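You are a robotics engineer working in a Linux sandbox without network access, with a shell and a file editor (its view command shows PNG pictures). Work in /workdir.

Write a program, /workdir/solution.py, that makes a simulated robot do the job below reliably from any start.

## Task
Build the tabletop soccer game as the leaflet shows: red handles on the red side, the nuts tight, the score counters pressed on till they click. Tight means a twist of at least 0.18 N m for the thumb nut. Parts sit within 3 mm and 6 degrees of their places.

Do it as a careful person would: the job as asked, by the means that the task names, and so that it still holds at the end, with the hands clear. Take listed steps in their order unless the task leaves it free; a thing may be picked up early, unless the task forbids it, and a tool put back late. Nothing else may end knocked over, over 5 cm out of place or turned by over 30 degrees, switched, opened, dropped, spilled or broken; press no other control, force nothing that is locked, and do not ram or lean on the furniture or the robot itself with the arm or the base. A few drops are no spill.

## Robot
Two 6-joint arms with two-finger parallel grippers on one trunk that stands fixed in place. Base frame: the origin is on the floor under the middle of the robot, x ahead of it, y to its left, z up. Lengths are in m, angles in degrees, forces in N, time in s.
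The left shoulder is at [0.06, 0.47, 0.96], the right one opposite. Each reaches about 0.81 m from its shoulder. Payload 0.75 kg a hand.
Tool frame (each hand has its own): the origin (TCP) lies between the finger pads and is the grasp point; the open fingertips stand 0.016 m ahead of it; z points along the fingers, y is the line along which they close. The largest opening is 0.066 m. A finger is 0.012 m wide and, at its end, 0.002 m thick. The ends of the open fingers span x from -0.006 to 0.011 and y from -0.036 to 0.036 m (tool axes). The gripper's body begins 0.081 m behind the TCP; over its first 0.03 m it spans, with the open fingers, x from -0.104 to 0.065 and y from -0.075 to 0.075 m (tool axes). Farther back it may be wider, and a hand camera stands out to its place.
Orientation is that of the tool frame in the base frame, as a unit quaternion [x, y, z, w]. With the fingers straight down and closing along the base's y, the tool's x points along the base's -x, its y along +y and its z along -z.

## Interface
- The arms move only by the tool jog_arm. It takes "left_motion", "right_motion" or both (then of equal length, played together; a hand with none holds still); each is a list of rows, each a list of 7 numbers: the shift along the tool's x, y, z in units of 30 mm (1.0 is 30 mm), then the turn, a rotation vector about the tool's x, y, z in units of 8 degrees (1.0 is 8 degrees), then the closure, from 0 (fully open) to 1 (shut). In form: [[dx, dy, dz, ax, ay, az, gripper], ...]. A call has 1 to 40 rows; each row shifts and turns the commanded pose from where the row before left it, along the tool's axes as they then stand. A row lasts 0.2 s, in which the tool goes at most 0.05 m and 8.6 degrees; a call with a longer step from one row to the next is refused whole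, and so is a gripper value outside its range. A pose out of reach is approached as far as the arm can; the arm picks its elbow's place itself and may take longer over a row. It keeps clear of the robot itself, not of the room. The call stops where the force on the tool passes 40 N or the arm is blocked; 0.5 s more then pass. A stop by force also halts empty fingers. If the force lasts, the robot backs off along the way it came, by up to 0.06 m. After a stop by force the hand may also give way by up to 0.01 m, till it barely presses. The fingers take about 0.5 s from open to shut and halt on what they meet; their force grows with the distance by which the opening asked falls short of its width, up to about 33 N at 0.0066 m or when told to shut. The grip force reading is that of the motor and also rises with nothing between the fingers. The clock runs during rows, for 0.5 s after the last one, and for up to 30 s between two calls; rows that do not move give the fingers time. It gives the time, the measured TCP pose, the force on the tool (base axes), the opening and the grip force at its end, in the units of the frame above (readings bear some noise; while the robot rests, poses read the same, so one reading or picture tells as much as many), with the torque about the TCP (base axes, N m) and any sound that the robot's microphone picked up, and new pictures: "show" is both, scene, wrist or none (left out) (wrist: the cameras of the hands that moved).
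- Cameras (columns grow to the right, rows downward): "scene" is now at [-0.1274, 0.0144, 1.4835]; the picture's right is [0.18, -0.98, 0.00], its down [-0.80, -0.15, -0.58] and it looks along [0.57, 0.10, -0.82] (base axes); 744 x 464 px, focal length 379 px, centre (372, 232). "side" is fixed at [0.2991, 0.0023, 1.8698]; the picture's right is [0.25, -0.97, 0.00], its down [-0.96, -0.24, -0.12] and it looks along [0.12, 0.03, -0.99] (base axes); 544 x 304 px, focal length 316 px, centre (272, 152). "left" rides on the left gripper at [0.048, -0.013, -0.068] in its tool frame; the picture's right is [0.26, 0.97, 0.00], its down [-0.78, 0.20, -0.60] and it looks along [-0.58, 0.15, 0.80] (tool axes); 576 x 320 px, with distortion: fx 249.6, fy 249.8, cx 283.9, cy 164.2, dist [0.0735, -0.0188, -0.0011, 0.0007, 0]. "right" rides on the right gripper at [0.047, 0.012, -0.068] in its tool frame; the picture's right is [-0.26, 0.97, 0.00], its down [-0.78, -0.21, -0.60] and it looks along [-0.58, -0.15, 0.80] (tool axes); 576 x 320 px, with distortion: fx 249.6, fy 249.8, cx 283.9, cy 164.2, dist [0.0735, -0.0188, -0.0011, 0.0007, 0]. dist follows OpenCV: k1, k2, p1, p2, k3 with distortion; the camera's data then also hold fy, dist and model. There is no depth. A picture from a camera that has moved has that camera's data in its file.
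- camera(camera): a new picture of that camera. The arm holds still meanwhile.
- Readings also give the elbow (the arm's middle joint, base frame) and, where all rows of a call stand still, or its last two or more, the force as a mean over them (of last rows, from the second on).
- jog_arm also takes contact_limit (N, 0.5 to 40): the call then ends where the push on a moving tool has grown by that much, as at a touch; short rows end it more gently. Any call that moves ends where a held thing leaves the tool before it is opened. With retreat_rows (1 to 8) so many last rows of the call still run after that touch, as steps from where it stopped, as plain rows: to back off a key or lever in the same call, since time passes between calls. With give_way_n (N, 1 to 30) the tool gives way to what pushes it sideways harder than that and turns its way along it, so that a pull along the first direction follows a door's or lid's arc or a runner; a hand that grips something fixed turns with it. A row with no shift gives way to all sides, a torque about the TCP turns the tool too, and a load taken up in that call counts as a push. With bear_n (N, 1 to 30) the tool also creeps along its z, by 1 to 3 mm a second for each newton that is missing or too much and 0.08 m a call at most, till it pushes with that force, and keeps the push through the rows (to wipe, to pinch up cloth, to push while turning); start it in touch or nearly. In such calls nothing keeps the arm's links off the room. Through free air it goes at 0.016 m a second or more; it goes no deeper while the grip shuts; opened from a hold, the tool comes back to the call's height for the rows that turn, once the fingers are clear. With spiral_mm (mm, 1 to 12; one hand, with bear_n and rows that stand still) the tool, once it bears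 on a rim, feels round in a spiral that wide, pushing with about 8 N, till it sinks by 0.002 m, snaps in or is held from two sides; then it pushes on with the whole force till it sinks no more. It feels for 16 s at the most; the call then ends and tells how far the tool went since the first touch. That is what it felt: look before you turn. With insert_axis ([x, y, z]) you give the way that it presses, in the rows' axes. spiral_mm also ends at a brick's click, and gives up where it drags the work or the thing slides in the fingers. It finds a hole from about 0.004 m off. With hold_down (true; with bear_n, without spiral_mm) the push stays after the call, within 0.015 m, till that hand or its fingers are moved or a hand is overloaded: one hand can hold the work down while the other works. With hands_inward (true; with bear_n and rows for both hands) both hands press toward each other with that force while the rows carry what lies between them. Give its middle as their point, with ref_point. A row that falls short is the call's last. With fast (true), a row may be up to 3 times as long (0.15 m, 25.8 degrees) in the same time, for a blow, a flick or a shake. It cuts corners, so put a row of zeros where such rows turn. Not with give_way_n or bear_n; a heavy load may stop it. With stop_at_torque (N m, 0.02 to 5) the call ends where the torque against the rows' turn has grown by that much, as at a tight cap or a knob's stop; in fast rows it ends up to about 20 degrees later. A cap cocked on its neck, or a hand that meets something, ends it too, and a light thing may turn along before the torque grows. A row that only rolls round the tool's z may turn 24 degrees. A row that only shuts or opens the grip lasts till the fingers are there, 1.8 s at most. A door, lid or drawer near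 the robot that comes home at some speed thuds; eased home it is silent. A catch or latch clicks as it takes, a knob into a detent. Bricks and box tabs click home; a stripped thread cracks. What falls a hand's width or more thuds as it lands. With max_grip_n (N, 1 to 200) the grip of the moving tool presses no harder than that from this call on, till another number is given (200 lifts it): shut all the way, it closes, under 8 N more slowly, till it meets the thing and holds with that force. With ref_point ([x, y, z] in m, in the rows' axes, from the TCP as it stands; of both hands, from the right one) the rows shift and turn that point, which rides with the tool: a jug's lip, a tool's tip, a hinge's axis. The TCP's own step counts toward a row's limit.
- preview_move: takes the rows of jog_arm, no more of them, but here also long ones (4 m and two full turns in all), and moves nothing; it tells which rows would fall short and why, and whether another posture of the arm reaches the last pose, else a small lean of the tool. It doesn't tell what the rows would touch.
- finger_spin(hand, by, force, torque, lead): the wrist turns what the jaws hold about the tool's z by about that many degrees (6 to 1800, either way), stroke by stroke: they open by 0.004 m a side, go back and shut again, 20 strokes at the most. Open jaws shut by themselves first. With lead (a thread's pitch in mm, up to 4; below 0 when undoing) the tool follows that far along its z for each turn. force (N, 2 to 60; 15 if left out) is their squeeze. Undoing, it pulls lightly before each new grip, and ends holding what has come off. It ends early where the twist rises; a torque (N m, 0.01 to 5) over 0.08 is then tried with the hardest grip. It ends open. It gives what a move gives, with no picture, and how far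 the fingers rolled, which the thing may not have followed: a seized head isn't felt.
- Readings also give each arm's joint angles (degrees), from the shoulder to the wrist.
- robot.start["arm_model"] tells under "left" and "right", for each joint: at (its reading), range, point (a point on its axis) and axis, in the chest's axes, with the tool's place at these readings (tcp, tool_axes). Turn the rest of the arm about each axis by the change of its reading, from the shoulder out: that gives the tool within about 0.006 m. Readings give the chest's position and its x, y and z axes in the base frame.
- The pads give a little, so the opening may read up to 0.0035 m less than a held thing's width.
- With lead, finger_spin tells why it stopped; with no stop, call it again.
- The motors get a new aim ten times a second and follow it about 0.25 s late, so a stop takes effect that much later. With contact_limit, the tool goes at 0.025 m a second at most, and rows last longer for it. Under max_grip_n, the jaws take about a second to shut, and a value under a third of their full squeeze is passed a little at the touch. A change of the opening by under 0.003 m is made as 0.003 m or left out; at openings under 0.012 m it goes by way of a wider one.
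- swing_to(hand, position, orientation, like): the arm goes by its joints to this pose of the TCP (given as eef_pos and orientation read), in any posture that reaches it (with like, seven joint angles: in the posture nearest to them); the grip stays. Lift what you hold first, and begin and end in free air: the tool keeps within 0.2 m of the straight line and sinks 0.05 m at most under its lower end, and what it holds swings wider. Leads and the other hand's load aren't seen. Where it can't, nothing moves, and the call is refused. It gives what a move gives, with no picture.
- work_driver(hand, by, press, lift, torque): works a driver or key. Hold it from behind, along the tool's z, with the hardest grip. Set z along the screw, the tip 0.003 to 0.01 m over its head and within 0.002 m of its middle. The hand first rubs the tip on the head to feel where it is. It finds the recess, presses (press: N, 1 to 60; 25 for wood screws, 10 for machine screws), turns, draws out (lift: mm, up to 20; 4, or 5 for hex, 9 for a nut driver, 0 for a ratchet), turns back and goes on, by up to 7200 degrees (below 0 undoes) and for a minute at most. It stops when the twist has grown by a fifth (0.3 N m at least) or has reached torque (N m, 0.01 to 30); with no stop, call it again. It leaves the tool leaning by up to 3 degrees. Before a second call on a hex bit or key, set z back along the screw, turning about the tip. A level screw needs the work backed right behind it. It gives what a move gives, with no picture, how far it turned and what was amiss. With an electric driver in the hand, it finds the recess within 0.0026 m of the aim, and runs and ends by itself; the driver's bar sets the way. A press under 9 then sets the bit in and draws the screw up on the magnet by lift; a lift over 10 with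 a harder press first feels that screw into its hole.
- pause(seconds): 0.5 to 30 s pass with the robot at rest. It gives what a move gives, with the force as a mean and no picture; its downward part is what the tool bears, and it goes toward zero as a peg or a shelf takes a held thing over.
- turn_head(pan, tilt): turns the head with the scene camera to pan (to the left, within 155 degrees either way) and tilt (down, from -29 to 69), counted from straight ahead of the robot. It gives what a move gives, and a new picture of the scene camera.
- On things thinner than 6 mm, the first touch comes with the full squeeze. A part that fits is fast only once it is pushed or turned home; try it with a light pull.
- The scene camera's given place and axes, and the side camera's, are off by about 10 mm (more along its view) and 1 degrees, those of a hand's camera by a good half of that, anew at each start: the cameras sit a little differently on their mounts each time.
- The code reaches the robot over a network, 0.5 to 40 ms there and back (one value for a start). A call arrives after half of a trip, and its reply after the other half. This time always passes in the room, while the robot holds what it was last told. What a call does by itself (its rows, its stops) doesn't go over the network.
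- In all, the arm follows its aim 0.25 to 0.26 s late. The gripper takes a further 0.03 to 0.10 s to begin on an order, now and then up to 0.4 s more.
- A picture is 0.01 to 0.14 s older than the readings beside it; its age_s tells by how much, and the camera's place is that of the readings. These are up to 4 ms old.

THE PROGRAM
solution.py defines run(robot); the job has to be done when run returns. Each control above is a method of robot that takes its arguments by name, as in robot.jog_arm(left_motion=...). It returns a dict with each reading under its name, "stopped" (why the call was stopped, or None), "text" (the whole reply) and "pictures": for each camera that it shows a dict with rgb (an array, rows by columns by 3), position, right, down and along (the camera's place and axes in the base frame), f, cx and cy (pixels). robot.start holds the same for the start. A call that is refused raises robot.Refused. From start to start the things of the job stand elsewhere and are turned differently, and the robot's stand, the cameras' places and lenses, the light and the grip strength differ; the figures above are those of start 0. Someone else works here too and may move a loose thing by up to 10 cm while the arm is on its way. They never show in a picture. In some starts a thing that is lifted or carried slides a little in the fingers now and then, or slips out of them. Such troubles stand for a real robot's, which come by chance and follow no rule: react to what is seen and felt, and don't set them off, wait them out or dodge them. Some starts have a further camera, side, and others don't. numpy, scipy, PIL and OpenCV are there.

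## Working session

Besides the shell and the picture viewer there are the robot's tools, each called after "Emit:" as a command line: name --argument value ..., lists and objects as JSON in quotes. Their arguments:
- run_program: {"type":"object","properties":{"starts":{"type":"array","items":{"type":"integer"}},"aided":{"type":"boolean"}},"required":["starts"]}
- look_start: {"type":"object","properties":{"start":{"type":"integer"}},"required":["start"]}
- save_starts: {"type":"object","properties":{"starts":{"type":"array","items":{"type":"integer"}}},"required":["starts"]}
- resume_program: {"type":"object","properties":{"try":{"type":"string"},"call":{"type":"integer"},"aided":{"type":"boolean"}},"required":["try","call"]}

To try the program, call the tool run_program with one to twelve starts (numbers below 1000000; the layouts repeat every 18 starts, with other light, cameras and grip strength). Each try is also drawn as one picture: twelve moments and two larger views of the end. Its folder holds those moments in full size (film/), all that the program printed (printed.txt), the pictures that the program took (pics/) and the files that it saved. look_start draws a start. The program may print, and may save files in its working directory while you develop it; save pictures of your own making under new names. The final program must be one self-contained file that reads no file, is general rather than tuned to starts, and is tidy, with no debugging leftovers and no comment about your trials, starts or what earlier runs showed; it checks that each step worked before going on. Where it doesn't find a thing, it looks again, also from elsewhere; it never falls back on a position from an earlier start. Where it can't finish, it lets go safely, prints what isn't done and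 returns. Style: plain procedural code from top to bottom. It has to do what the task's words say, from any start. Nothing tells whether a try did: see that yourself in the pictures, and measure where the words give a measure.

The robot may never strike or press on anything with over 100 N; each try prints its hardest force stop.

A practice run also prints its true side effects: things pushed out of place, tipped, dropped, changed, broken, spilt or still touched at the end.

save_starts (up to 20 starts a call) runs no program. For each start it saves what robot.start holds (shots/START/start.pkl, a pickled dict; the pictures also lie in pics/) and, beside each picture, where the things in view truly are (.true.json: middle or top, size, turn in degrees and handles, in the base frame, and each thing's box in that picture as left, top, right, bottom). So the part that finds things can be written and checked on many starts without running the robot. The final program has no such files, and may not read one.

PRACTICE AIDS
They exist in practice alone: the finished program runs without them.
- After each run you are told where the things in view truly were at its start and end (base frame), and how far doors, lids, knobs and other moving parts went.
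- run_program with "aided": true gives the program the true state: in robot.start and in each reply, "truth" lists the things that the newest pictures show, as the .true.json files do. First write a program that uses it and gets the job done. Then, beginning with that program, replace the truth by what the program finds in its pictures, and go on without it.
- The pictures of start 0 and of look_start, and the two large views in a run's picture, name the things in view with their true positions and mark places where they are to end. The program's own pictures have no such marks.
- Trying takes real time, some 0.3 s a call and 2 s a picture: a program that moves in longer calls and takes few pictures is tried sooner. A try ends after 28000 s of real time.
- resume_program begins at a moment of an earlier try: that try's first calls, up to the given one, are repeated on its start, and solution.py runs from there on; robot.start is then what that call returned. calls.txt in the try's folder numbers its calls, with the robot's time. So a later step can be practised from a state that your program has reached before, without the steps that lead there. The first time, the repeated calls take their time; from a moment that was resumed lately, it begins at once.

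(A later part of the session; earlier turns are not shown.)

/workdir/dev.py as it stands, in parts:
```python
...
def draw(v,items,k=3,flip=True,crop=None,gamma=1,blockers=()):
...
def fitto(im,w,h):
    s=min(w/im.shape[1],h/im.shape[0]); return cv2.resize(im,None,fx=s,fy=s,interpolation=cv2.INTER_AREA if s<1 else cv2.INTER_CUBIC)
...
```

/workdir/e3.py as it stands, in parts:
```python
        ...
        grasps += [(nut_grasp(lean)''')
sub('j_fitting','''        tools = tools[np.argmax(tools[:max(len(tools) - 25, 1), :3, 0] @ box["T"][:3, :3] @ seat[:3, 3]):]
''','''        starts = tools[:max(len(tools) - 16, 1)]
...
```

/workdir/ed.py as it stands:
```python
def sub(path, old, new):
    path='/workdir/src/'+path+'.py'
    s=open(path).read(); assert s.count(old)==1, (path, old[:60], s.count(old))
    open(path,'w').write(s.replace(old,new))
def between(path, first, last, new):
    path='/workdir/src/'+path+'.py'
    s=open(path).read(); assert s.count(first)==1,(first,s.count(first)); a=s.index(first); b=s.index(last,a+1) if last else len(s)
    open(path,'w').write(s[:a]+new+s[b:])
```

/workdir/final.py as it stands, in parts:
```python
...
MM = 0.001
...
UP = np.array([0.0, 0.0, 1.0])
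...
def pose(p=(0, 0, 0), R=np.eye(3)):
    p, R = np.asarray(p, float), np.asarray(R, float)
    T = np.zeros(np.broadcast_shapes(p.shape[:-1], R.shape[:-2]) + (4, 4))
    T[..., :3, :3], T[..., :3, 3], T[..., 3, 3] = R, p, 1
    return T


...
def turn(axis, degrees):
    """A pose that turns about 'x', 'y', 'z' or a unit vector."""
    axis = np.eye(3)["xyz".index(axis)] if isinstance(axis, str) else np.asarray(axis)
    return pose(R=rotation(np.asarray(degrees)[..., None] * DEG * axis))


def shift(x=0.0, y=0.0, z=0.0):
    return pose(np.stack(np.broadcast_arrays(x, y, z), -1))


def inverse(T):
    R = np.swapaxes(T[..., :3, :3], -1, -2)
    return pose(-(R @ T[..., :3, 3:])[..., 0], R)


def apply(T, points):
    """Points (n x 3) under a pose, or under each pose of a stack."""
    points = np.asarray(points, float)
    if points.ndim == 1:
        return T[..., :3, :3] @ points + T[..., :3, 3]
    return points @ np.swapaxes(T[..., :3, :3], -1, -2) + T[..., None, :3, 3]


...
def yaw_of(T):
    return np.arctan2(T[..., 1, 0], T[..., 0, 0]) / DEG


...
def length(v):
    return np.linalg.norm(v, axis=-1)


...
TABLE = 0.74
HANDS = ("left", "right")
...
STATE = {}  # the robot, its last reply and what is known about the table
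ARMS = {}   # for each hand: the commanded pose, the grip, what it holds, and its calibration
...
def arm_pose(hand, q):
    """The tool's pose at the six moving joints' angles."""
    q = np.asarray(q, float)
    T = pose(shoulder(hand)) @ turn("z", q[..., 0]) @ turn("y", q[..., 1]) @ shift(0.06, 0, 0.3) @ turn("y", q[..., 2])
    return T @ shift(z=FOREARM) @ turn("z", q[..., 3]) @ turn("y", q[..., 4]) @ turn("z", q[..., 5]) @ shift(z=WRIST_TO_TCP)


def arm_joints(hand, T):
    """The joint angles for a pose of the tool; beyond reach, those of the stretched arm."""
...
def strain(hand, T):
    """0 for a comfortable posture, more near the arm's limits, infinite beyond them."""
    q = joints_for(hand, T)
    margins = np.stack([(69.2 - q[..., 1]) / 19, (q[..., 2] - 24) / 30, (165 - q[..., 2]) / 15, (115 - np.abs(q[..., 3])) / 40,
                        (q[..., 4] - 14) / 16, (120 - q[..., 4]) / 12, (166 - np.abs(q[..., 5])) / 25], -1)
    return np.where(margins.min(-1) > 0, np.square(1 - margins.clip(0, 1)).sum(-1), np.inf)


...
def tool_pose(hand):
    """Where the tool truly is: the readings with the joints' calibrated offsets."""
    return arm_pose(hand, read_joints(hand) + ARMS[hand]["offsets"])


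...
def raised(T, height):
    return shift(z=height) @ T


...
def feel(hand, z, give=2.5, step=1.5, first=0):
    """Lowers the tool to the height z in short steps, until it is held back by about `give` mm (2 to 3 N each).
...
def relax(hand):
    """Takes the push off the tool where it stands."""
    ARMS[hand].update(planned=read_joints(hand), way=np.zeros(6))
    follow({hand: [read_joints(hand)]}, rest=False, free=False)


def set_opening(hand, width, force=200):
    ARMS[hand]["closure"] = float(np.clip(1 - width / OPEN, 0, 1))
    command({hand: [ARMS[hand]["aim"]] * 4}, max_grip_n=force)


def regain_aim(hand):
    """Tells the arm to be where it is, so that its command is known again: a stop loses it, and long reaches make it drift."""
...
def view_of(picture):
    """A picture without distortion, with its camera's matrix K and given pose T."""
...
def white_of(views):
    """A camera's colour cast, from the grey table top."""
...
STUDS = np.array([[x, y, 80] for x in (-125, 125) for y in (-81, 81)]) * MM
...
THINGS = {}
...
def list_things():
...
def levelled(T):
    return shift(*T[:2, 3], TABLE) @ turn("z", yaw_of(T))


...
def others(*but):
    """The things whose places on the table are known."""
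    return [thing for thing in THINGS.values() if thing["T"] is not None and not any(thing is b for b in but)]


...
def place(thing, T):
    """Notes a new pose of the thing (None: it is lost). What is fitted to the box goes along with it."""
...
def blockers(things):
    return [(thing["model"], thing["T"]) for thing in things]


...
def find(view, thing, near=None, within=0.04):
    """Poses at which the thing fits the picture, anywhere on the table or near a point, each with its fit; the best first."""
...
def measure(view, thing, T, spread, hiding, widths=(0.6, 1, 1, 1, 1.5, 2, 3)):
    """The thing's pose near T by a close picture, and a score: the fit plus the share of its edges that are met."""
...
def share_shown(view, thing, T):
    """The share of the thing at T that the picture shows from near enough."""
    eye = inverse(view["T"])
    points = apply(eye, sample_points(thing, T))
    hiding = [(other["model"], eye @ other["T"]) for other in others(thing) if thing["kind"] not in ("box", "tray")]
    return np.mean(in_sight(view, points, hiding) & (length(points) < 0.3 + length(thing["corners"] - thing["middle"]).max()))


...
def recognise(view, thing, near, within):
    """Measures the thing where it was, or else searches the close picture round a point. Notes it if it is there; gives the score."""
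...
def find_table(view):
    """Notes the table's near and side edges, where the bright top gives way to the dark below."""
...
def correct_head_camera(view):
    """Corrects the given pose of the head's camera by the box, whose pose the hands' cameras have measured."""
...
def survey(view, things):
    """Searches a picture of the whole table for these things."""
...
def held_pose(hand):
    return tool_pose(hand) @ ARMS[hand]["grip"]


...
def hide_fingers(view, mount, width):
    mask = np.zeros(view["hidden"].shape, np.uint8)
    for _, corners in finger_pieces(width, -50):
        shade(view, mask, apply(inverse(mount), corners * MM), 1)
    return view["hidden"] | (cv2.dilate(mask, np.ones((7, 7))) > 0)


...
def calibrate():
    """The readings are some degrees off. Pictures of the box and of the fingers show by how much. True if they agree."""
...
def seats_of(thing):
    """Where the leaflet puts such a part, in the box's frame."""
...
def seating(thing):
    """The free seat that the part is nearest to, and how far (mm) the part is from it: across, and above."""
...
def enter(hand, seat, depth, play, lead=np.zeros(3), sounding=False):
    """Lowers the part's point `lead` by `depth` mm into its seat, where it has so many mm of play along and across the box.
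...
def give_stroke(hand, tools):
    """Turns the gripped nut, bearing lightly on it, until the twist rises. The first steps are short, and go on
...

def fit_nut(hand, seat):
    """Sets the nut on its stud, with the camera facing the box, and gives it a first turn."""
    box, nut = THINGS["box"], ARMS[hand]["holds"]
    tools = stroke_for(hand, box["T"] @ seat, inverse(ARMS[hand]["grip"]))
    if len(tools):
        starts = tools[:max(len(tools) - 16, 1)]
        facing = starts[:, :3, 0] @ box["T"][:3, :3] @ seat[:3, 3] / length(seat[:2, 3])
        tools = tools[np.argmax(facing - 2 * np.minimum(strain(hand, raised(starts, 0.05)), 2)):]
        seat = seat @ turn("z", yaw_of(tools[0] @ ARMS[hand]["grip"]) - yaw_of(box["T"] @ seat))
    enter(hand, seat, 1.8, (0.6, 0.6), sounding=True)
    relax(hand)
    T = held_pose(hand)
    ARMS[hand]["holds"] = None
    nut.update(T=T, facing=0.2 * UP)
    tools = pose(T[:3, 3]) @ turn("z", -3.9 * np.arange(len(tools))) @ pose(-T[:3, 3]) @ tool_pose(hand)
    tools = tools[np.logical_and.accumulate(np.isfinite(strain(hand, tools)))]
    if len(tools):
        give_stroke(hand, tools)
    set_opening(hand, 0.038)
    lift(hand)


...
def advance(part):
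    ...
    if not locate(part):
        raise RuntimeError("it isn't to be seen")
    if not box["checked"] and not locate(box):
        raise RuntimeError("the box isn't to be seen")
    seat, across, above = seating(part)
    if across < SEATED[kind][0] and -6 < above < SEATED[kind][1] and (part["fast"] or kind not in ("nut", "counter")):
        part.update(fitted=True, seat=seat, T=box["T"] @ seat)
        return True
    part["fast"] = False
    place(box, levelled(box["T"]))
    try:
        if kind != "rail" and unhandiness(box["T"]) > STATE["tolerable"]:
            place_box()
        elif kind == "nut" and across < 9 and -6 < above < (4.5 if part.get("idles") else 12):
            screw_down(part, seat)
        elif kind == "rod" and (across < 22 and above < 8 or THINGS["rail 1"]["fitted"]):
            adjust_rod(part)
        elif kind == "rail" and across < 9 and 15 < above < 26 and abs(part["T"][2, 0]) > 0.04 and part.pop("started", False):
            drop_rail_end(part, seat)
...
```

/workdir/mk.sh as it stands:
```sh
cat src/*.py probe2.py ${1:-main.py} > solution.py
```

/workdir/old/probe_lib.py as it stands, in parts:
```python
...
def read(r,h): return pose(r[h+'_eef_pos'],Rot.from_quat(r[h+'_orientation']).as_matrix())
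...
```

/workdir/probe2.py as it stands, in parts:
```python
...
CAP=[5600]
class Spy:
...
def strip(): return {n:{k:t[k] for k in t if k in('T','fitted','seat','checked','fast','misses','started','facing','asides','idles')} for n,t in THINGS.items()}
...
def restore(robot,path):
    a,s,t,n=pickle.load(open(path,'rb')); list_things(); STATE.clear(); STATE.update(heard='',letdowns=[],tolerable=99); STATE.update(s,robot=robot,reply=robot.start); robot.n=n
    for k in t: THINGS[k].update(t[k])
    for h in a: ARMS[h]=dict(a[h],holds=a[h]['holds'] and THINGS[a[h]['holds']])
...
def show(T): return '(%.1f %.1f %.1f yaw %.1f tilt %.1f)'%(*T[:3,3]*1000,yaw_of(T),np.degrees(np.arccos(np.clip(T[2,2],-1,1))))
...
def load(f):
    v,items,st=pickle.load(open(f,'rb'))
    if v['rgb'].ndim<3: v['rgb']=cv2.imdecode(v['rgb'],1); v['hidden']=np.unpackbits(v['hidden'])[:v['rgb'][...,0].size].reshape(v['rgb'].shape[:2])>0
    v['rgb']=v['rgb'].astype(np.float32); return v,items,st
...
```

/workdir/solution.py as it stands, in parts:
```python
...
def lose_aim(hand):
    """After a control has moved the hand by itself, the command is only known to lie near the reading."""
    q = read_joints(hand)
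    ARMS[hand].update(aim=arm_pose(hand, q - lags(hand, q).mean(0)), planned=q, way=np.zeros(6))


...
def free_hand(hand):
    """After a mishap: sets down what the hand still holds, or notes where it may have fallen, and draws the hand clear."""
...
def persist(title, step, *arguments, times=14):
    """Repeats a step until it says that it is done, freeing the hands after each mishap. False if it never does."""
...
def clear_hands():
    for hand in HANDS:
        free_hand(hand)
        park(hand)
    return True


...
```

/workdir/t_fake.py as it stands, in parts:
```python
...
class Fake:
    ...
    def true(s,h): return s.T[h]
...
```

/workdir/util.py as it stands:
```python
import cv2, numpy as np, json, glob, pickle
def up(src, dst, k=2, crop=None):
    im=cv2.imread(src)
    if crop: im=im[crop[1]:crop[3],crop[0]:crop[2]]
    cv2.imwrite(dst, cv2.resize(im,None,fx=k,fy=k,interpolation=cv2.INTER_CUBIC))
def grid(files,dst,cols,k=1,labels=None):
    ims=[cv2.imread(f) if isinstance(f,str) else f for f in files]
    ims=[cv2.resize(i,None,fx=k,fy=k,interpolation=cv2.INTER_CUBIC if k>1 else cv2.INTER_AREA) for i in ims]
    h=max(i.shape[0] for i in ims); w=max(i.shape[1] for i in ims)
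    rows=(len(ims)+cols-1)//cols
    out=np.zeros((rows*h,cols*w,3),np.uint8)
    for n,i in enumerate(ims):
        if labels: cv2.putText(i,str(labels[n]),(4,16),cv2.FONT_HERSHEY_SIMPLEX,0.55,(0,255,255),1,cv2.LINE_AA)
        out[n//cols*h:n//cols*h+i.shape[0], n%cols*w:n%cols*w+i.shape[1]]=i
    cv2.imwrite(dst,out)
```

```bash
cd /workdir && cat > recal.py <<'E'
# rebuilds a finished run's calibration from its saved pictures
from dev import *
import json
def pic(p):
    d=json.load(open(p[:-4]+'.json')); d['rgb']=cv2.imread(p)[:,:,::-1].copy(); return view_of(d)
def pics(run): return sorted(glob.glob('/workdir/runs/%s/pics/*.png'%run),key=lambda f:int(os.path.basename(f).split('_')[0]))
def recal(run):
    global varied_views
    class R: start={}
    restore(R,'/workdir/runs/047_start134/ck_cal.pkl'); list_things(); STATE.pop('blue end'); STATE.pop('head camera',0)
    fs=[f for f in pics(run) if not os.path.basename(f).startswith('000')]
    for h in HANDS: ARMS[h].update(offsets=np.zeros(6),trim=np.zeros((2,6)),mount=ARMS[h]['given mount'])
    sc=[f for f in fs if 'scene' in f]
    v=pic(sc[1]); v['white']=white_of([v]); find_table(v); survey(v,[THINGS['box']])
    def vv(h):
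        vs=[pic(f) for f in fs if h in f][:7]
        for x in vs: x['joints']=arm_joints(h,x['T']@inverse(ARMS[h]['given mount']))
        return vs
    import dev; dev.varied_views=vv
    print('calibrated',dev.calibrate(),[ARMS[h]['offsets'].round(1) for h in HANDS],show(THINGS['box']['T']))
    v=pic(sc[2]); v['white']=white_of([v]); correct_head_camera(v); find_table(v); survey(v,[THINGS['rack'],THINGS['board']])
def wview(f,w=0.066):
    h='left' if 'left' in f else 'right'; a=ARMS[h]; v=pic(f)
    v['joints']=arm_joints(h,v['T']@inverse(a['given mount'])); v['tool']=arm_pose(h,v['joints']+a['offsets'])
    v.update(T=v['tool']@a['mount'],white=a['white']); v['hidden']=hide_fingers(v,a['mount'],w); return v
def fit_all(nuts):
    for n,t in THINGS.items():
        if t['kind'] in('goal','rod'): t.update(fitted=True,seat=seats_of(t)[0])
        if t['kind']=='rail': t.update(fitted=True,seat=seats_of(t)[int(n[-1])-1])
    for n,k in nuts.items(): THINGS[n].update(fitted=True,fast=True,seat=seats_of(THINGS[n])[k])
def dump(p): pickle.dump(({h:dict(a,holds=a['holds'] and a['holds']['name']) for h,a in ARMS.items()},{k:v for k,v in STATE.items() if k not in('robot','reply')},strip(),0),open(p,'wb'))
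E
cat > t_161.py <<'E'
from recal import *
recal('048_start161'); D='runs/048_start161/pics/'; box=THINGS['box']; fit_all({})
fs=[f for f in pics('048_start161') if 1000<int(os.path.basename(f).split('_')[0])<1145]; print([os.path.basename(f) for f in fs])
place(box,shift(.37,.03,TABLE)@turn('z',-90))
def best(v):
    r=[]
    for T,_ in find(v,box,np.array([.38,.02,.75]),.1):
        place(box,T); r.append(measure(v,box,levelled(T),np.diag([4,4,1,.3,.3,1.2]),blockers(others(box)),(1,2)))
    return max(r,key=lambda x:x[1])
v=wview(fs[-2]); old,s=best(v); print('before strokes',show(old),s)
v=wview(D+'1482_right.png'); place(box,old); now,s=best(v); print('after strokes',show(now),s)
place(box,levelled(old)); box['checked']=False
print('share',share_shown(v,box,box['T'])); s=recognise(v,box,apply(box['T'],box['anchor']),0.035); print('as the program saw it',show(box['T']),s,box['checked'])
grid([fitto(draw(v,[(box['model'],T)],2,flip=False,gamma=.75),780,1000) for T in (now,box['T'])],'v/v.png',2)
E
time python t_161.py
```

```text
way round 0.42933225631713867
calibrated True [array([ 0.1, -0.2,  0.5,  0.6, -0.9,  1.5]), array([-0.5,  0.1, -0.2,  1.7, -0.2, -0.8])] (558.4 78.6 740.0 yaw -91.0 tilt 0.0)
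['1006_right.png', '1013_left.png', '1019_right.png', '1023_right.png', '1037_right.png', '1039_right.png', '1049_right.png', '1058_right.png', '1071_right.png', '1085_right.png', '1094_right.png', '1114_right.png', '1118_right.png', '1122_right.png', '1144_right.png']
before strokes (427.1 30.9 740.1 yaw -91.4 tilt 0.0) 0.2945780981634114
after strokes (410.0 63.9 740.4 yaw -94.3 tilt 0.2) 1.47519922774771
share 0.8333333333333334
as the program saw it (427.1 30.9 740.0 yaw -91.4 tilt 0.0) 1.0381136063410312 False
real	0m24.960s
user	0m32.343s
sys	0m1.080s
```

View /workdir/v/v.png

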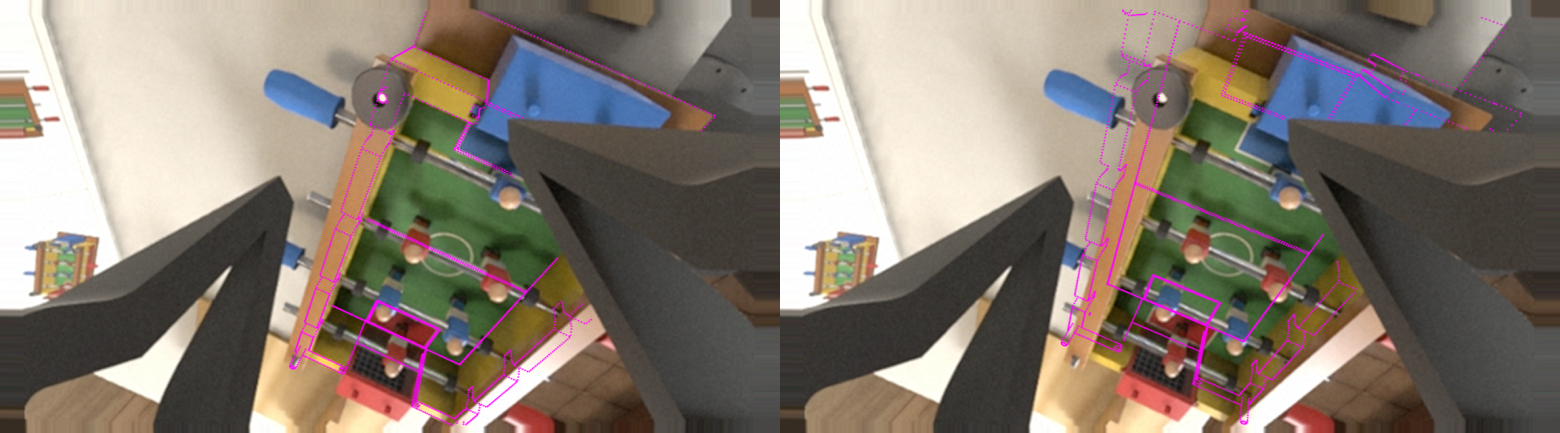

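```bash
cd /workdir && cat > t_161.py <<'E'
from recal import *
recal('048_start161'); D='runs/048_start161/pics/'; box=THINGS['box']; fit_all({'nut 1':2}); nut=THINGS['nut 2']
for n in (1144,1254,1322,1381,1424,1468): print(n,'camera yaw %.0f'%yaw_of(pic(D+'%d_right.png'%n)['T']),end='; ')
print()
B=shift(.410,.064,TABLE)@turn('z',-94.3)
ims=[]
for n in (1114,1118,1468,1482,1487,1512,1521,1542,1548,1598):
    f=glob.glob(D+'%d_*.png'%n)[0]; v=wview(f,.038 if n==1468 else .026 if n in(1512,1521) else .066); r=[]
    for dx,dy in ((0,0),(.015,0),(-.015,0),(0,.015),(0,-.015)):
        T=shift(dx,dy,0)@B; place(box,T); r.append(measure(v,box,T,np.diag([6,6,4,1,1,2]),blockers(others(box)),(1,2,3)))
    T,s=max(r,key=lambda x:x[1]); place(box,T)
    print(n,'box',show(T),round(s,2),'stud',apply(T,STUDS[3]).round(3))
    if s>1.1: B=T
    if n==1482:
        for k in range(4):
            S=T@seats_of(nut)[3]; nut.update(T=raised(S,k*2*MM),checked=True,fast=True,facing=0.2*UP)
            sc=recognise(v,nut,apply(S,nut['anchor']),0.035); print('    nut',round(sc,2),show(nut['T']),np.round(seating(nut)[1:],1))
        nut['T']=None
    ims.append(fitto(draw(v,[(box['model'],T)],2,flip=False,gamma=.75,blockers=blockers(others())),520,1000)); cv2.putText(ims[-1],str(n),(5,18),0,.6,(0,255,0),2)
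grid(ims,'v/v.png',3)
E
time python t_161.py
```

```text
way round 0.42933225631713867
calibrated True [array([ 0.1, -0.2,  0.5,  0.6, -0.9,  1.5]), array([-0.5,  0.1, -0.2,  1.7, -0.2, -0.8])] (558.4 78.6 740.0 yaw -91.0 tilt 0.0)
1144 camera yaw -171; 1254 camera yaw -167; 1322 camera yaw -163; 1381 camera yaw -159; 1424 camera yaw -151; 1468 camera yaw -147; 
1114 box (419.8 70.6 743.1 yaw -90.4 tilt 1.0) 1.03 stud [ 0.5  -0.06  0.82]
1118 box (420.4 70.6 739.2 yaw -90.3 tilt 0.4) 1.24 stud [ 0.5  -0.06  0.82]
1468 box (409.0 64.5 738.8 yaw -94.3 tilt 0.3) 1.15 stud [ 0.48 -0.07  0.82]
1482 box (410.1 63.8 740.6 yaw -94.3 tilt 0.2) 1.46 stud [ 0.48 -0.07  0.82]
    way round nut 2 1.37 1.38 True
    nut 1.49 (480.2 -67.2 823.0 yaw 51.7 tilt 3.7) [1.2 1.9]
    way round nut 2 1.37 1.38 True
    nut 1.49 (480.2 -67.2 823.0 yaw 51.7 tilt 3.7) [1.2 1.9]
    way round nut 2 1.37 1.38 True
    nut 1.49 (480.2 -67.2 823.0 yaw 51.7 tilt 3.7) [1.2 1.9]
    way round nut 2 1.37 1.38 True
    nut 1.49 (480.2 -67.2 823.0 yaw 51.7 tilt 3.7) [1.2 1.9]
1487 box (410.1 63.1 741.1 yaw -94.2 tilt 0.5) 1.57 stud [ 0.48 -0.07  0.82]
1512 box (407.7 50.6 744.6 yaw -94.4 tilt 1.5) 1.2 stud [ 0.48 -0.08  0.83]
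1521 box (407.1 49.1 745.7 yaw -94.6 tilt 1.7) 1.34 stud [ 0.48 -0.08  0.83]
1542 box (406.7 47.5 743.7 yaw -94.9 tilt 0.6) 1.64 stud [ 0.48 -0.08  0.82]
1548 box (406.5 48.2 744.5 yaw -94.9 tilt 1.3) 1.56 stud [ 0.48 -0.08  0.83]
1598 box (406.8 46.7 744.5 yaw -94.9 tilt 1.4) 1.3 stud [ 0.48 -0.08  0.83]
real	0m55.485s
user	1m31.673s
sys	0m1.170s
```

View /workdir/v/v.png

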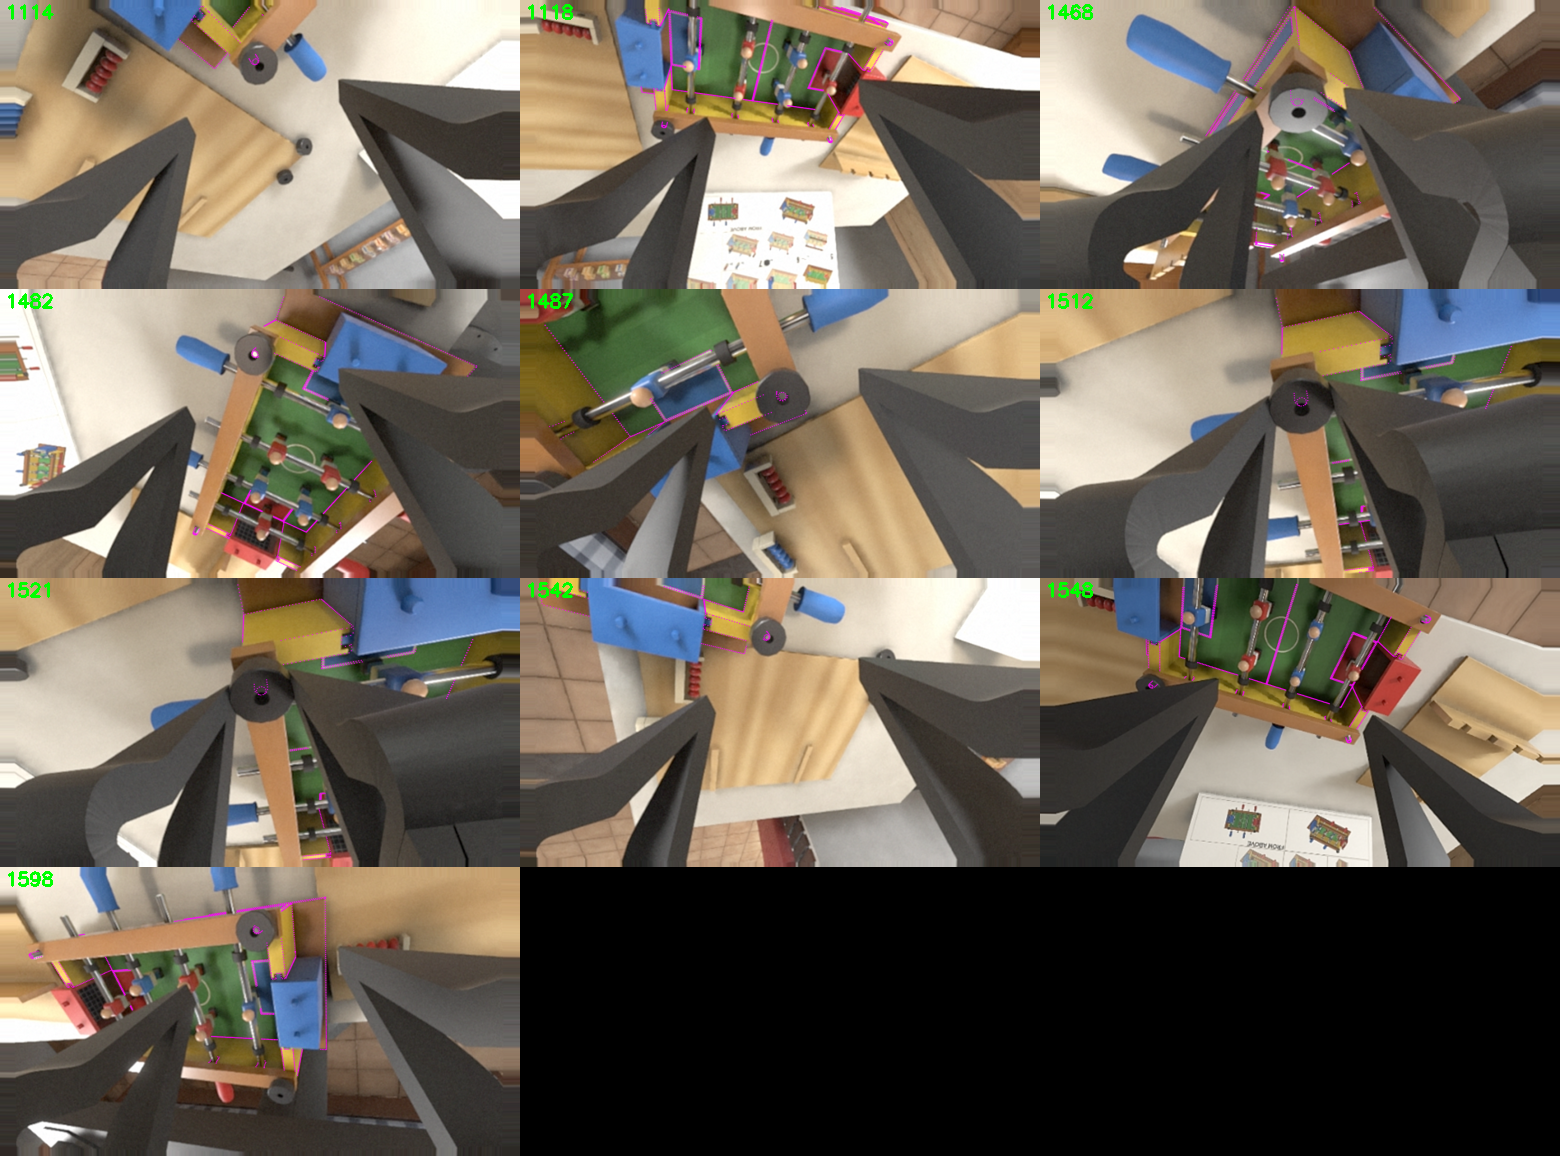

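```bash
cd /workdir && cat > t_161.py <<'E'
from recal import *
recal('048_start161'); D='runs/048_start161/pics/'; box=THINGS['box']; fit_all({'nut 1':2}); nut=THINGS['nut 2']
v=wview(D+'1482_right.png'); true=shift(.4101,.0638,TABLE)@turn('z',-94.3)
rnd=np.random.default_rng(1)
for k in range(8):
    place(box,shift(.4204+rnd.normal()*.001,.0706+rnd.normal()*.001,TABLE)@turn('z',-90.3)); box['checked']=False
    S=true@seats_of(nut)[3]; nut.update(T=pose(rnd.normal(size=3)*.001)@S,checked=True,fast=True,facing=0.2*UP)
    sc=recognise(v,nut,apply(nut['T'],nut['anchor']),0.035)
    sb=recognise(v,box,apply(box['T'],box['anchor']),0.035)
    print('nut',round(sc,2),show(nut['T']),'box',round(sb,2),show(box['T']),box['checked'],np.round(seating(nut)[1:],1))
E
time python t_161.py | grep -v "seen\|way round"
```

```text
calibrated True [array([ 0.1, -0.2,  0.5,  0.6, -0.9,  1.5]), array([-0.5,  0.1, -0.2,  1.7, -0.2, -0.8])] (558.4 78.6 740.0 yaw -91.0 tilt 0.0)
nut 1.35 (481.8 -68.2 820.9 yaw -94.3 tilt 0.0) box 1.28 (409.8 63.9 740.1 yaw -94.3 tilt 0.1) True [1.5 0.7]
nut 1.35 (482.1 -66.6 820.3 yaw -94.3 tilt 0.0) box 1.3 (409.9 63.8 740.2 yaw -94.3 tilt 0.1) True [ 0.8 -0. ]
nut 1.35 (480.8 -67.1 819.5 yaw -94.3 tilt 0.0) box 1.29 (409.9 63.9 740.2 yaw -94.2 tilt 0.1) True [ 0.7 -0.7]
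nut 1.35 (481.2 -67.7 819.7 yaw -94.3 tilt 0.0) box 1.27 (410.0 63.9 740.3 yaw -94.3 tilt 0.1) True [ 0.9 -0.5]
nut 1.35 (482.8 -65.9 817.3 yaw -94.3 tilt 0.0) box 1.32 (409.9 63.9 740.2 yaw -94.2 tilt 0.1) True [ 1.7 -3. ]
nut 1.41 (486.4 -62.2 813.4 yaw -157.4 tilt 18.1) box 1.34 (410.0 63.9 740.3 yaw -94.3 tilt 0.1) True [ 5.6 -7.6]
nut 1.35 (481.1 -64.9 820.6 yaw -94.3 tilt 0.0) box 1.28 (409.9 63.8 740.2 yaw -94.3 tilt 0.2) True [2.  0.2]
nut 1.35 (479.9 -66.8 820.1 yaw -94.3 tilt 0.0) box 1.3 (410.0 63.9 740.2 yaw -94.3 tilt 0.2) True [ 1.4 -0.3]
real	0m44.937s
user	1m4.574s
sys	0m1.232s
```

```bash
cd /workdir && python - <<'E'
from ed import *
sub('j_fitting','''def fit_nut(hand, seat):
    """Sets the nut on its stud, with the camera facing the box, and gives it a first turn."""
    box, nut = THINGS["box"], ARMS[hand]["holds"]
''','''def first_turn(hand, steps):
    """Turns the nut that has just been set on its stud. A stretched arm may ride up meanwhile, and is then lowered again.
    False if the nut has come off, and stands on top of the stud."""
    start, axis = tool_pose(hand), held_pose(hand)[:3, 3]
    tools = pose(axis) @ turn("z", -3.9 * np.arange(steps)) @ pose(-axis) @ start
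    tools = tools[np.logical_and.accumulate(np.isfinite(strain(hand, tools)))]
    ARMS[hand]["may carry"] = False
    if len(tools):
        give_stroke(hand, tools)
    ARMS[hand]["may carry"] = (tool_pose(hand) - start)[2, 3] > 1.5 * MM
    print("  risen", (tool_pose(hand) - start)[2, 3] / MM)  # DEV
    if ARMS[hand]["may carry"]:
        regain_aim(hand)
        feel(hand, start[2, 3] - MM)
        relax(hand)
        print("  risen still", (tool_pose(hand) - start)[2, 3] / MM)  # DEV
    return (tool_pose(hand) - start)[2, 3] < 1.5 * MM


def fit_nut(hand, seat):
    """Sets the nut on its stud, with the camera facing the box, and gives it a first turn. If that fails, it is only set on."""
    box, nut = THINGS["box"], ARMS[hand]["holds"]
''')
sub('j_fitting','''    enter(hand, seat, 1.8, (0.6, 0.6), sounding=True)
    relax(hand)
    T = held_pose(hand)
    ARMS[hand]["holds"] = None
    nut.update(T=T, facing=0.2 * UP)
    tools = pose(T[:3, 3]) @ turn("z", -3.9 * np.arange(len(tools))) @ pose(-T[:3, 3]) @ tool_pose(hand)
    tools = tools[np.logical_and.accumulate(np.isfinite(strain(hand, tools)))]
    if len(tools):
        give_stroke(hand, tools)
    set_opening(hand, 0.038)
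''','''    nut["facing"] = 0.2 * UP
    for steps in (len(tools), 0):
        enter(hand, seat, 1.8, (0.6, 0.6), sounding=True)
        relax(hand)
        T = held_pose(hand)
        if first_turn(hand, steps):
            break
    ARMS[hand]["holds"], nut["T"] = None, T
    set_opening(hand, 0.038)
''')
sub('k_job','''    part["fast"] = False
    place(box, levelled(box["T"]))
''','''    if kind == "nut" and part["fast"] and not (across < 9 and -6 < above < 12):  # a tight nut is on its stud, however it looks
        part["T"], across, above = box["T"] @ seat, 0, 0
    part["fast"] = False
    place(box, levelled(box["T"]))
''')
E
diff -r old/src_048 src; python - <<'E'
from dev import *
class R: start={}
restore(R,'/workdir/runs/047_start134/ck_cal.pkl')
t=pose(np.zeros(3))@turn('z',-3.9*np.arange(0))@np.eye(4); print(t.shape, strain('right',t).shape, t[np.logical_and.accumulate(np.isfinite(strain('right',t)))].shape)
E
cat > t_152s.py <<'E'
from recal import *
recal('048_start152'); D='runs/048_start152/pics/'; box=THINGS['box']
print('yaw at start',yaw_of(box['T']))
fit_all({})
B=shift(.36,.012,TABLE)@turn('z',90); place(box,B)
free=np.argmin(length(apply(B,STUDS)[:,:2]-[.279,.137]))
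fit_all(dict(zip(('nut 1','nut 3','nut 4'),[k for k in range(4) if k!=free]))); place(box,B)
sv=pic(D+'1989_scene.png'); sv['T']=STATE['head camera']; sv['white']=white_of([sv])
survey(sv,[THINGS[n] for n in ('rack','board','red counter','blue counter')])
nut=THINGS['nut 2']; v=wview(D+'1965_right.png',.026); seat=seats_of(nut)[free]
N,s=measure(v,nut,raised(B@seat,6.4*MM),np.diag([3,3,3,2,2,30]),(),(1,1,2,2,3))
N=pose(N[:3,3])@turn('z',yaw_of(N))
print(show(N),s,show(v['tool']),{n:show(t['T']) for n,t in THINGS.items() if t['T'] is not None and not t['fitted']})
ARMS['right'].update({'holds':nut,'grip':inverse(v['tool'])@N,'may carry':True,'closure':1.0}); ARMS['left'].update(closure=0.0)
STATE.update(entered=v['tool'],seat=seat@turn('z',yaw_of(N)-90),tolerable=99)
dump('/workdir/cache/s152.pkl')
E
python t_152s.py
```

```text
diff -r old/src_048/j_fitting.py src/j_fitting.py
176a177,195
> def first_turn(hand, steps):
>     """Turns the nut that has just been set on its stud. A stretched arm may ride up meanwhile, and is then lowered again.
>     False if the nut has come off, and stands on top of the stud."""
>     start, axis = tool_pose(hand), held_pose(hand)[:3, 3]
>     tools = pose(axis) @ turn("z", -3.9 * np.arange(steps)) @ pose(-axis) @ start
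>     tools = tools[np.logical_and.accumulate(np.isfinite(strain(hand, tools)))]
>     ARMS[hand]["may carry"] = False
>     if len(tools):
>         give_stroke(hand, tools)
>     ARMS[hand]["may carry"] = (tool_pose(hand) - start)[2, 3] > 1.5 * MM
>     print("  risen", (tool_pose(hand) - start)[2, 3] / MM)  # DEV
>     if ARMS[hand]["may carry"]:
>         regain_aim(hand)
>         feel(hand, start[2, 3] - MM)
>         relax(hand)
>         print("  risen still", (tool_pose(hand) - start)[2, 3] / MM)  # DEV
>     return (tool_pose(hand) - start)[2, 3] < 1.5 * MM
> 
> 
178c197
<     """Sets the nut on its stud, with the camera facing the box, and gives it a first turn."""
---
>     """Sets the nut on its stud, with the camera facing the box, and gives it a first turn. If that fails, it is only set on."""
186,194c205,212
<     enter(hand, seat, 1.8, (0.6, 0.6), sounding=True)
<     relax(hand)
<     T = held_pose(hand)
<     ARMS[hand]["holds"] = None
<     nut.update(T=T, facing=0.2 * UP)
<     tools = pose(T[:3, 3]) @ turn("z", -3.9 * np.arange(len(tools))) @ pose(-T[:3, 3]) @ tool_pose(hand)
<     tools = tools[np.logical_and.accumulate(np.isfinite(strain(hand, tools)))]
<     if len(tools):
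<         give_stroke(hand, tools)
---
>     nut["facing"] = 0.2 * UP
>     for steps in (len(tools), 0):
>         enter(hand, seat, 1.8, (0.6, 0.6), sounding=True)
>         relax(hand)
>         T = held_pose(hand)
>         if first_turn(hand, steps):
>             break
>     ARMS[hand]["holds"], nut["T"] = None, T
diff -r old/src_048/k_job.py src/k_job.py
107a108,109
>     if kind == "nut" and part["fast"] and not (across < 9 and -6 < above < 12):  # a tight nut is on its stud, however it looks
>         part["T"], across, above = box["T"] @ seat, 0, 0
(0, 4, 4) (0,) (0, 4, 4)
way round 0.44054269790649414
calibrated True [array([ 1.9,  0.2, -0. , -1.2,  2.5,  1.2]), array([ 0.3, -0.1,  0.3,  1.8, -3.7, -3.7])] (485.2 31.6 740.0 yaw 155.0 tilt 0.0)
yaw at start 155.02646428422008
    forget rack (489.7 371.5 740.0 yaw -90.0 tilt 0.0)
    forget board (498.5 -292.9 740.0 yaw 90.9 tilt 0.0)
(280.8 143.8 826.9 yaw 89.5 tilt 0.0) 1.8170466447869935 (281.4 138.5 849.0 yaw -81.2 tilt 159.8) {'box': '(360.0 12.0 740.0 yaw 90.0 tilt 0.0)', 'board': '(495.6 -290.8 740.0 yaw -89.3 tilt 0.0)', 'rack': '(489.1 371.0 740.0 yaw -90.4 tilt 0.0)', 'red counter': '(408.1 -123.7 836.8 yaw -96.0 tilt 173.5)', 'blue counter': '(400.5 -229.1 747.8 yaw -91.9 tilt 7.6)'}
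```

```bash
cd /workdir && python - <<'E'
from ed import *
sub('j_fitting','''    ARMS[hand]["may carry"] = False
    if len(tools):
        give_stroke(hand, tools)
    ARMS[hand]["may carry"] = (tool_pose(hand) - start)[2, 3] > 1.5 * MM
''','''    try:
        if len(tools):
            give_stroke(hand, tools)
    finally:
        ARMS[hand]["may carry"] = (tool_pose(hand) - start)[2, 3] > 1.5 * MM
''')
E
cat > m_152.py <<'E'
def run(robot):
    global enter, give_stroke, tool_pose, locate
    robot=Spy(robot); restore(robot,'/workdir/cache/s152.pkl'); CAP[0]=3700
    THINGS['red counter']['T']=None
    for h in HANDS: lose_aim(h)
    regain_aim('right')
    real=dict(enter=enter,give_stroke=give_stroke,tool_pose=tool_pose,locate=locate); nut=THINGS['nut 2']
    def e(*a,**k):
        global enter,tool_pose
        enter=real['enter']; tool_pose=lambda h: STATE['entered']
    def g(*a):
        global give_stroke,tool_pose
        give_stroke=real['give_stroke']; tool_pose=real['tool_pose']
    enter,give_stroke=e,g
    done=[]
    def l(t):
        r=real['locate'](t)
        if t is nut and nut['fast'] and not done:
            done.append(1); nut['T']=raised(nut['T'],-11*MM); print('INJECTED false nut pose')
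        return r
    locate=l
    try:
        fit_nut('right',STATE['seat'])
    except RuntimeError as t:
        print('fit_nut raised',t); free_hand('right')
    THINGS['box']['checked']=False
    print('RESULT',persist('nut 2',advance,nut,times=8))
    clear_hands(); robot.camera(camera='scene')
E
sh mk.sh m_152.py && python -c "import ast;ast.parse(open('/workdir/solution.py').read())"
```

```text
(no output)
```

Emit:
resume_program --try "048_start152" --call 1906 --aided true

```text
start 152: the program ran to its end; ended at 3207 s after 330 calls; force stops 0; side effects: none; picture: runs/050_start152/film.png
truly, at the start (base frame, m): soccer game box middle [0.482, 0.022, 0.784], turned 154.0 degrees; red keeper rod middle [0.488, 0.336, 0.787], turned -91.0 degrees; blue striker rod middle [0.49, 0.443, 0.787], turned -91.0 degrees; red striker rod middle [0.487, 0.281, 0.787], turned -91.0 degrees; blue keeper rod middle [0.489, 0.387, 0.787], turned -91.0 degrees; red goal middle [0.593, -0.274, 0.783], turned -90.0 degrees; top rail middle [0.485, -0.348, 0.762], turned 0.0 degrees; blue goal middle [0.486, -0.267, 0.783], turned -171.0 degrees; top rail middle [0.515, -0.411, 0.762], turned 176.0 degrees; red score counter middle [0.365, -0.2, 0.762], turned -90.0 degrees; thumb nut middle [0.62, -0.197, 0.755], turned -90.0 degrees; thumb nut middle [0.311, -0.251, 0.749], turned -27.0 degrees; blue score counter middle [0.397, -0.237, 0.756], turned 80.0 degrees; thumb nut middle [0.448, -0.178, 0.755], turned 114.0 degrees; thumb nut middle [0.566, -0.225, 0.755], turned -18.0 degrees; soccer parts board middle [0.485, -0.3, 0.748], turned -90.0 degrees
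truly, at the end (base frame, m): soccer game box middle [0.36, 0.012, 0.784], turned 90.0 degrees; red keeper rod middle [0.38, -0.081, 0.785], turned 90.0 degrees; blue striker rod middle [0.341, -0.022, 0.785], turned -90.0 degrees; red striker rod middle [0.381, 0.041, 0.785], turned 90.0 degrees; blue keeper rod middle [0.341, 0.108, 0.785], turned -90.0 degrees; red goal middle [0.36, -0.132, 0.785], turned 90.0 degrees; top rail middle [0.28, 0.011, 0.814], turned 90.0 degrees; blue goal middle [0.361, 0.156, 0.785], turned -90.0 degrees; top rail middle [0.441, 0.011, 0.814], turned -90.0 degrees; red score counter middle [0.365, -0.2, 0.762], turned -90.0 degrees; thumb nut middle [0.279, 0.137, 0.827], turned -101.0 degrees; thumb nut middle [0.279, -0.113, 0.827], turned 31.0 degrees; blue score counter middle [0.397, -0.237, 0.756], turned 87.0 degrees; thumb nut middle [0.441, -0.114, 0.827], turned -94.0 degrees; thumb nut middle [0.441, 0.136, 0.827], turned -44.0 degrees; rod rack middle [0.492, 0.362, 0.772], turned -91.0 degrees
```

```bash
cd /workdir && cp old/final_048.py solution.py && grep -v "^ v[0-9]*$" runs/050_start152/log.txt | cut -c1-190 | head -150
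```

```text
   TRUE 1 top rail [0.44 0.01 0.81] -90.0 0 moved 161
   TRUE 1 thumb nut [ 0.44 -0.11  0.83] -95.0 0 moved 162
   TRUE 1 thumb nut [0.44 0.14 0.83] -44.0 0 moved 250
  risen 10.81785731774132
    feel -5.1/1 -6.6/0 -6.9/-0 drift [-1.6 -2.5]
  risen still -0.42975728714456096
   TRUE 8 thumb nut [0.28 0.14 0.83] -68.0 0 moved 162
    seen nut 2 1.61 (280.0 141.2 828.1 yaw 89.5 tilt 1.7) [-1. -2.  1.]
look nut 2 1.61 (280.0 141.2 828.1 yaw 89.5 tilt 1.7)
    seen box 1.32 (363.2 16.6 740.3 yaw 91.2 tilt 0.2) [3. 5. 0.]
seating nut 2: across 1.2 above 8.0
  nut left 0 1.64 (279.8 139.7 826.8 yaw 89.5 tilt 2.1)
    settle 1 0.8 0.13
    stroke 80 borne -0.03 -3 -3 -7 -1 -7 -3 2 -1 0 0 -1 2 0 4 -7 3 1 4 5 2 1 -6 | 0.0252 [ 0.3  0.   0.4 -0.4 -0.2  0.5]
  nut left 0 1.66 (280.2 138.9 826.2 yaw 89.5 tilt 2.2)
    settle 0 0.6 0.19
    stroke 80 borne 0.00 -2 -2 6 0 0 -1 -5 -6 1 1 1 3 -4 4 4 -1 0 -3 1 1 -3 1 | 0.0252 [ 1.   0.2 -0.3 -0.2 -0.2  0.8]
  nut left 0 1.62 (280.5 139.4 825.3 yaw 89.5 tilt 1.9)
    settle 2 0.8 0.15
    stroke 80 borne 0.00 -2 0 4 -2 -5 -3 -4 3 0 -1 0 -1 1 1 2 3 -2 0 -7 -2 -1 -2 | 0.0259 [ 0.8  0.3  0.4 -0.2  0.   0.7]
  nut left 0 1.62 (281.1 139.6 824.3 yaw 89.5 tilt 1.8)
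    settle 0 0.8 0.18
    stroke 80 borne 0.00 -3 3 0 -4 0 -2 -2 1 4 -7 2 -1 -6 3 2 0 -2 0 -2 -3 -5 -4 | 0.0259 [ 0.  -0.1  0.3 -0.1 -0.   0.3]
  nut left 0 1.74 (281.1 139.6 823.5 yaw 89.5 tilt 2.1)
    settle 0 0.7 0.31
   TRUE 162 thumb nut [0.28 0.14 0.83] -69.0 0 moved 4
    stroke 80 borne 0.00 -4 6 0 -1 9 1 -5 5 2 0 5 9 1 1 -4 3 -1 -4 2 1 5 0 | 0.0252 [ 0.6  0.4 -0.  -0.3 -0.1  0.5]
  nut left 0 1.65 (281.3 139.6 822.7 yaw 89.5 tilt 2.0)
    settle 1 0.9 0.24
    stroke 80 borne 0.04 4 -1 5 -5 2 -4 -4 3 -3 1 0 -3 -3 2 2 0 -2 3 0 -6 -2 2 | 0.0252 [ 0.1 -0.3 -0.1 -0.2  0.1  0.8]
  nut left 0 1.67 (281.1 139.4 821.7 yaw 89.5 tilt 2.2)
    settle 1 0.6 0.30
    stroke 80 borne 0.05 -2 5 6 -7 -3 2 -3 5 0 -1 0 0 -5 4 5 | 0.0257 [-0.2 -1.   0.7 -0.4  0.   0.6]
  nut left 0 1.61 (281.2 139.1 821.4 yaw 89.5 tilt 2.5)
    settle 1 0.8 0.30
    stroke 80 borne 0.00 -5 -5 5 -4 2 -3 -4 -2 1 -2 12 | 0.0252 [-0.4  1.1  0.5 -0.2  0.2  1.3]
  nut left 0 1.56 (281.0 139.0 821.1 yaw 89.5 tilt 2.4)
    settle 1 0.3 0.28
    stroke 80 borne 0.32 13 21 26 6 21 32 32 | 0.0252 [-0.5 -0.9  0.9 -0.4  0.   1.8]
  nut left 0 1.59 (281.2 139.0 820.9 yaw 89.5 tilt 2.3)
    settle 0 0.6 0.47
    stroke 80 borne 0.35 35 37 | 0.0252 [ 0.  -0.1  1.1 -0.3 -0.   2. ]
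look nut 2 1.74 (280.6 139.0 821.4 yaw 89.5 tilt 0.2)
    seen rack 1.55 (487.6 368.1 739.6 yaw -90.3 tilt 0.5) [-2. -3. -0.]
INJECTED false nut pose
    seen box 1.49 (363.7 17.7 740.1 yaw 91.1 tilt 0.3) [1. 1. 0.]
look box 1.49 (363.7 17.7 740.1 yaw 91.1 tilt 0.3)
seating nut 2: across 2.4 above -9.3
  nut left 0 1.57 (280.8 139.3 820.5 yaw 91.1 tilt 1.5)
    settle 0 1.1 0.24
    stroke 80 borne 0.42 42 42 | 0.0252 [ 0.  -0.8  0.7 -0.4 -0.1  2. ]
  nut left 0 1.59 (280.4 139.4 820.7 yaw 91.1 tilt 1.6)
    settle 1 1.2 0.34
    stroke 80 borne 0.36 21 36 38 | 0.0252 [ 0.  -1.   1.1 -0.3  0.1  1.7]
look nut 2 1.85 (279.8 138.9 821.3 yaw 91.1 tilt 1.3)
    seen box 1.49 (363.6 18.1 740.0 yaw 91.2 tilt 0.1) [ 0.  0. -0.]
look box 1.49 (363.6 18.1 740.0 yaw 91.2 tilt 0.1)
seating nut 2: across 0.5 above -0.4
RESULT True
```

```bash
cd /workdir && python mkfinal.py && cp final.py solution.py && cp final.py old/final_051.py && rm -rf old/src_051 && cp -r src old/src_051 && diff old/final_048.py solution.py; grep -n "DEV\|open(\|pickle\|truth" solution.py | grep -v "set_opening\|opening(" ; grep -n "print(" solution.py; python -c "import solution"; free -m | head -2; df -h /workdir | tail -1
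```

```text
unused globals {'run'}
2344 lines; longest 152
2080a2081,2098
> def first_turn(hand, steps):
>     """Turns the nut that has just been set on its stud. A stretched arm may ride up meanwhile, and is then lowered again.
>     False if the nut has come off, and stands on top of the stud."""
>     start, axis = tool_pose(hand), held_pose(hand)[:3, 3]
>     tools = pose(axis) @ turn("z", -3.9 * np.arange(steps)) @ pose(-axis) @ start
>     tools = tools[np.logical_and.accumulate(np.isfinite(strain(hand, tools)))]
>     try:
>         if len(tools):
>             give_stroke(hand, tools)
>     finally:
>         ARMS[hand]["may carry"] = (tool_pose(hand) - start)[2, 3] > 1.5 * MM
>     if ARMS[hand]["may carry"]:
>         regain_aim(hand)
>         feel(hand, start[2, 3] - MM)
>         relax(hand)
>     return (tool_pose(hand) - start)[2, 3] < 1.5 * MM
> 
> 
2082c2100
<     """Sets the nut on its stud, with the camera facing the box, and gives it a first turn."""
---
>     """Sets the nut on its stud, with the camera facing the box, and gives it a first turn. If that fails, it is only set on."""
2090,2098c2108,2115
<     enter(hand, seat, 1.8, (0.6, 0.6), sounding=True)
<     relax(hand)
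<     T = held_pose(hand)
<     ARMS[hand]["holds"] = None
<     nut.update(T=T, facing=0.2 * UP)
<     tools = pose(T[:3, 3]) @ turn("z", -3.9 * np.arange(len(tools))) @ pose(-T[:3, 3]) @ tool_pose(hand)
<     tools = tools[np.logical_and.accumulate(np.isfinite(strain(hand, tools)))]
<     if len(tools):
<         give_stroke(hand, tools)
---
>     nut["facing"] = 0.2 * UP
>     for steps in (len(tools), 0):
>         enter(hand, seat, 1.8, (0.6, 0.6), sounding=True)
>         relax(hand)
>         T = held_pose(hand)
>         if first_turn(hand, steps):
>             break
>     ARMS[hand]["holds"], nut["T"] = None, T
2273a2291,2292
>     if kind == "nut" and part["fast"] and not (across < 9 and -6 < above < 12):  # a tight nut is on its stud, however it looks
>         part["T"], across, above = box["T"] @ seat, 0, 0
2209:            print("%s: %s" % (title, trouble))
2344:    print("Not fitted: " + ", ".join(undone) if undone else "The game is built.")
               total        used        free      shared  buff/cache   available
Mem:            3984         462        3258          13         559        3522
/dev/vda        252G   12G   70G  15% /
```

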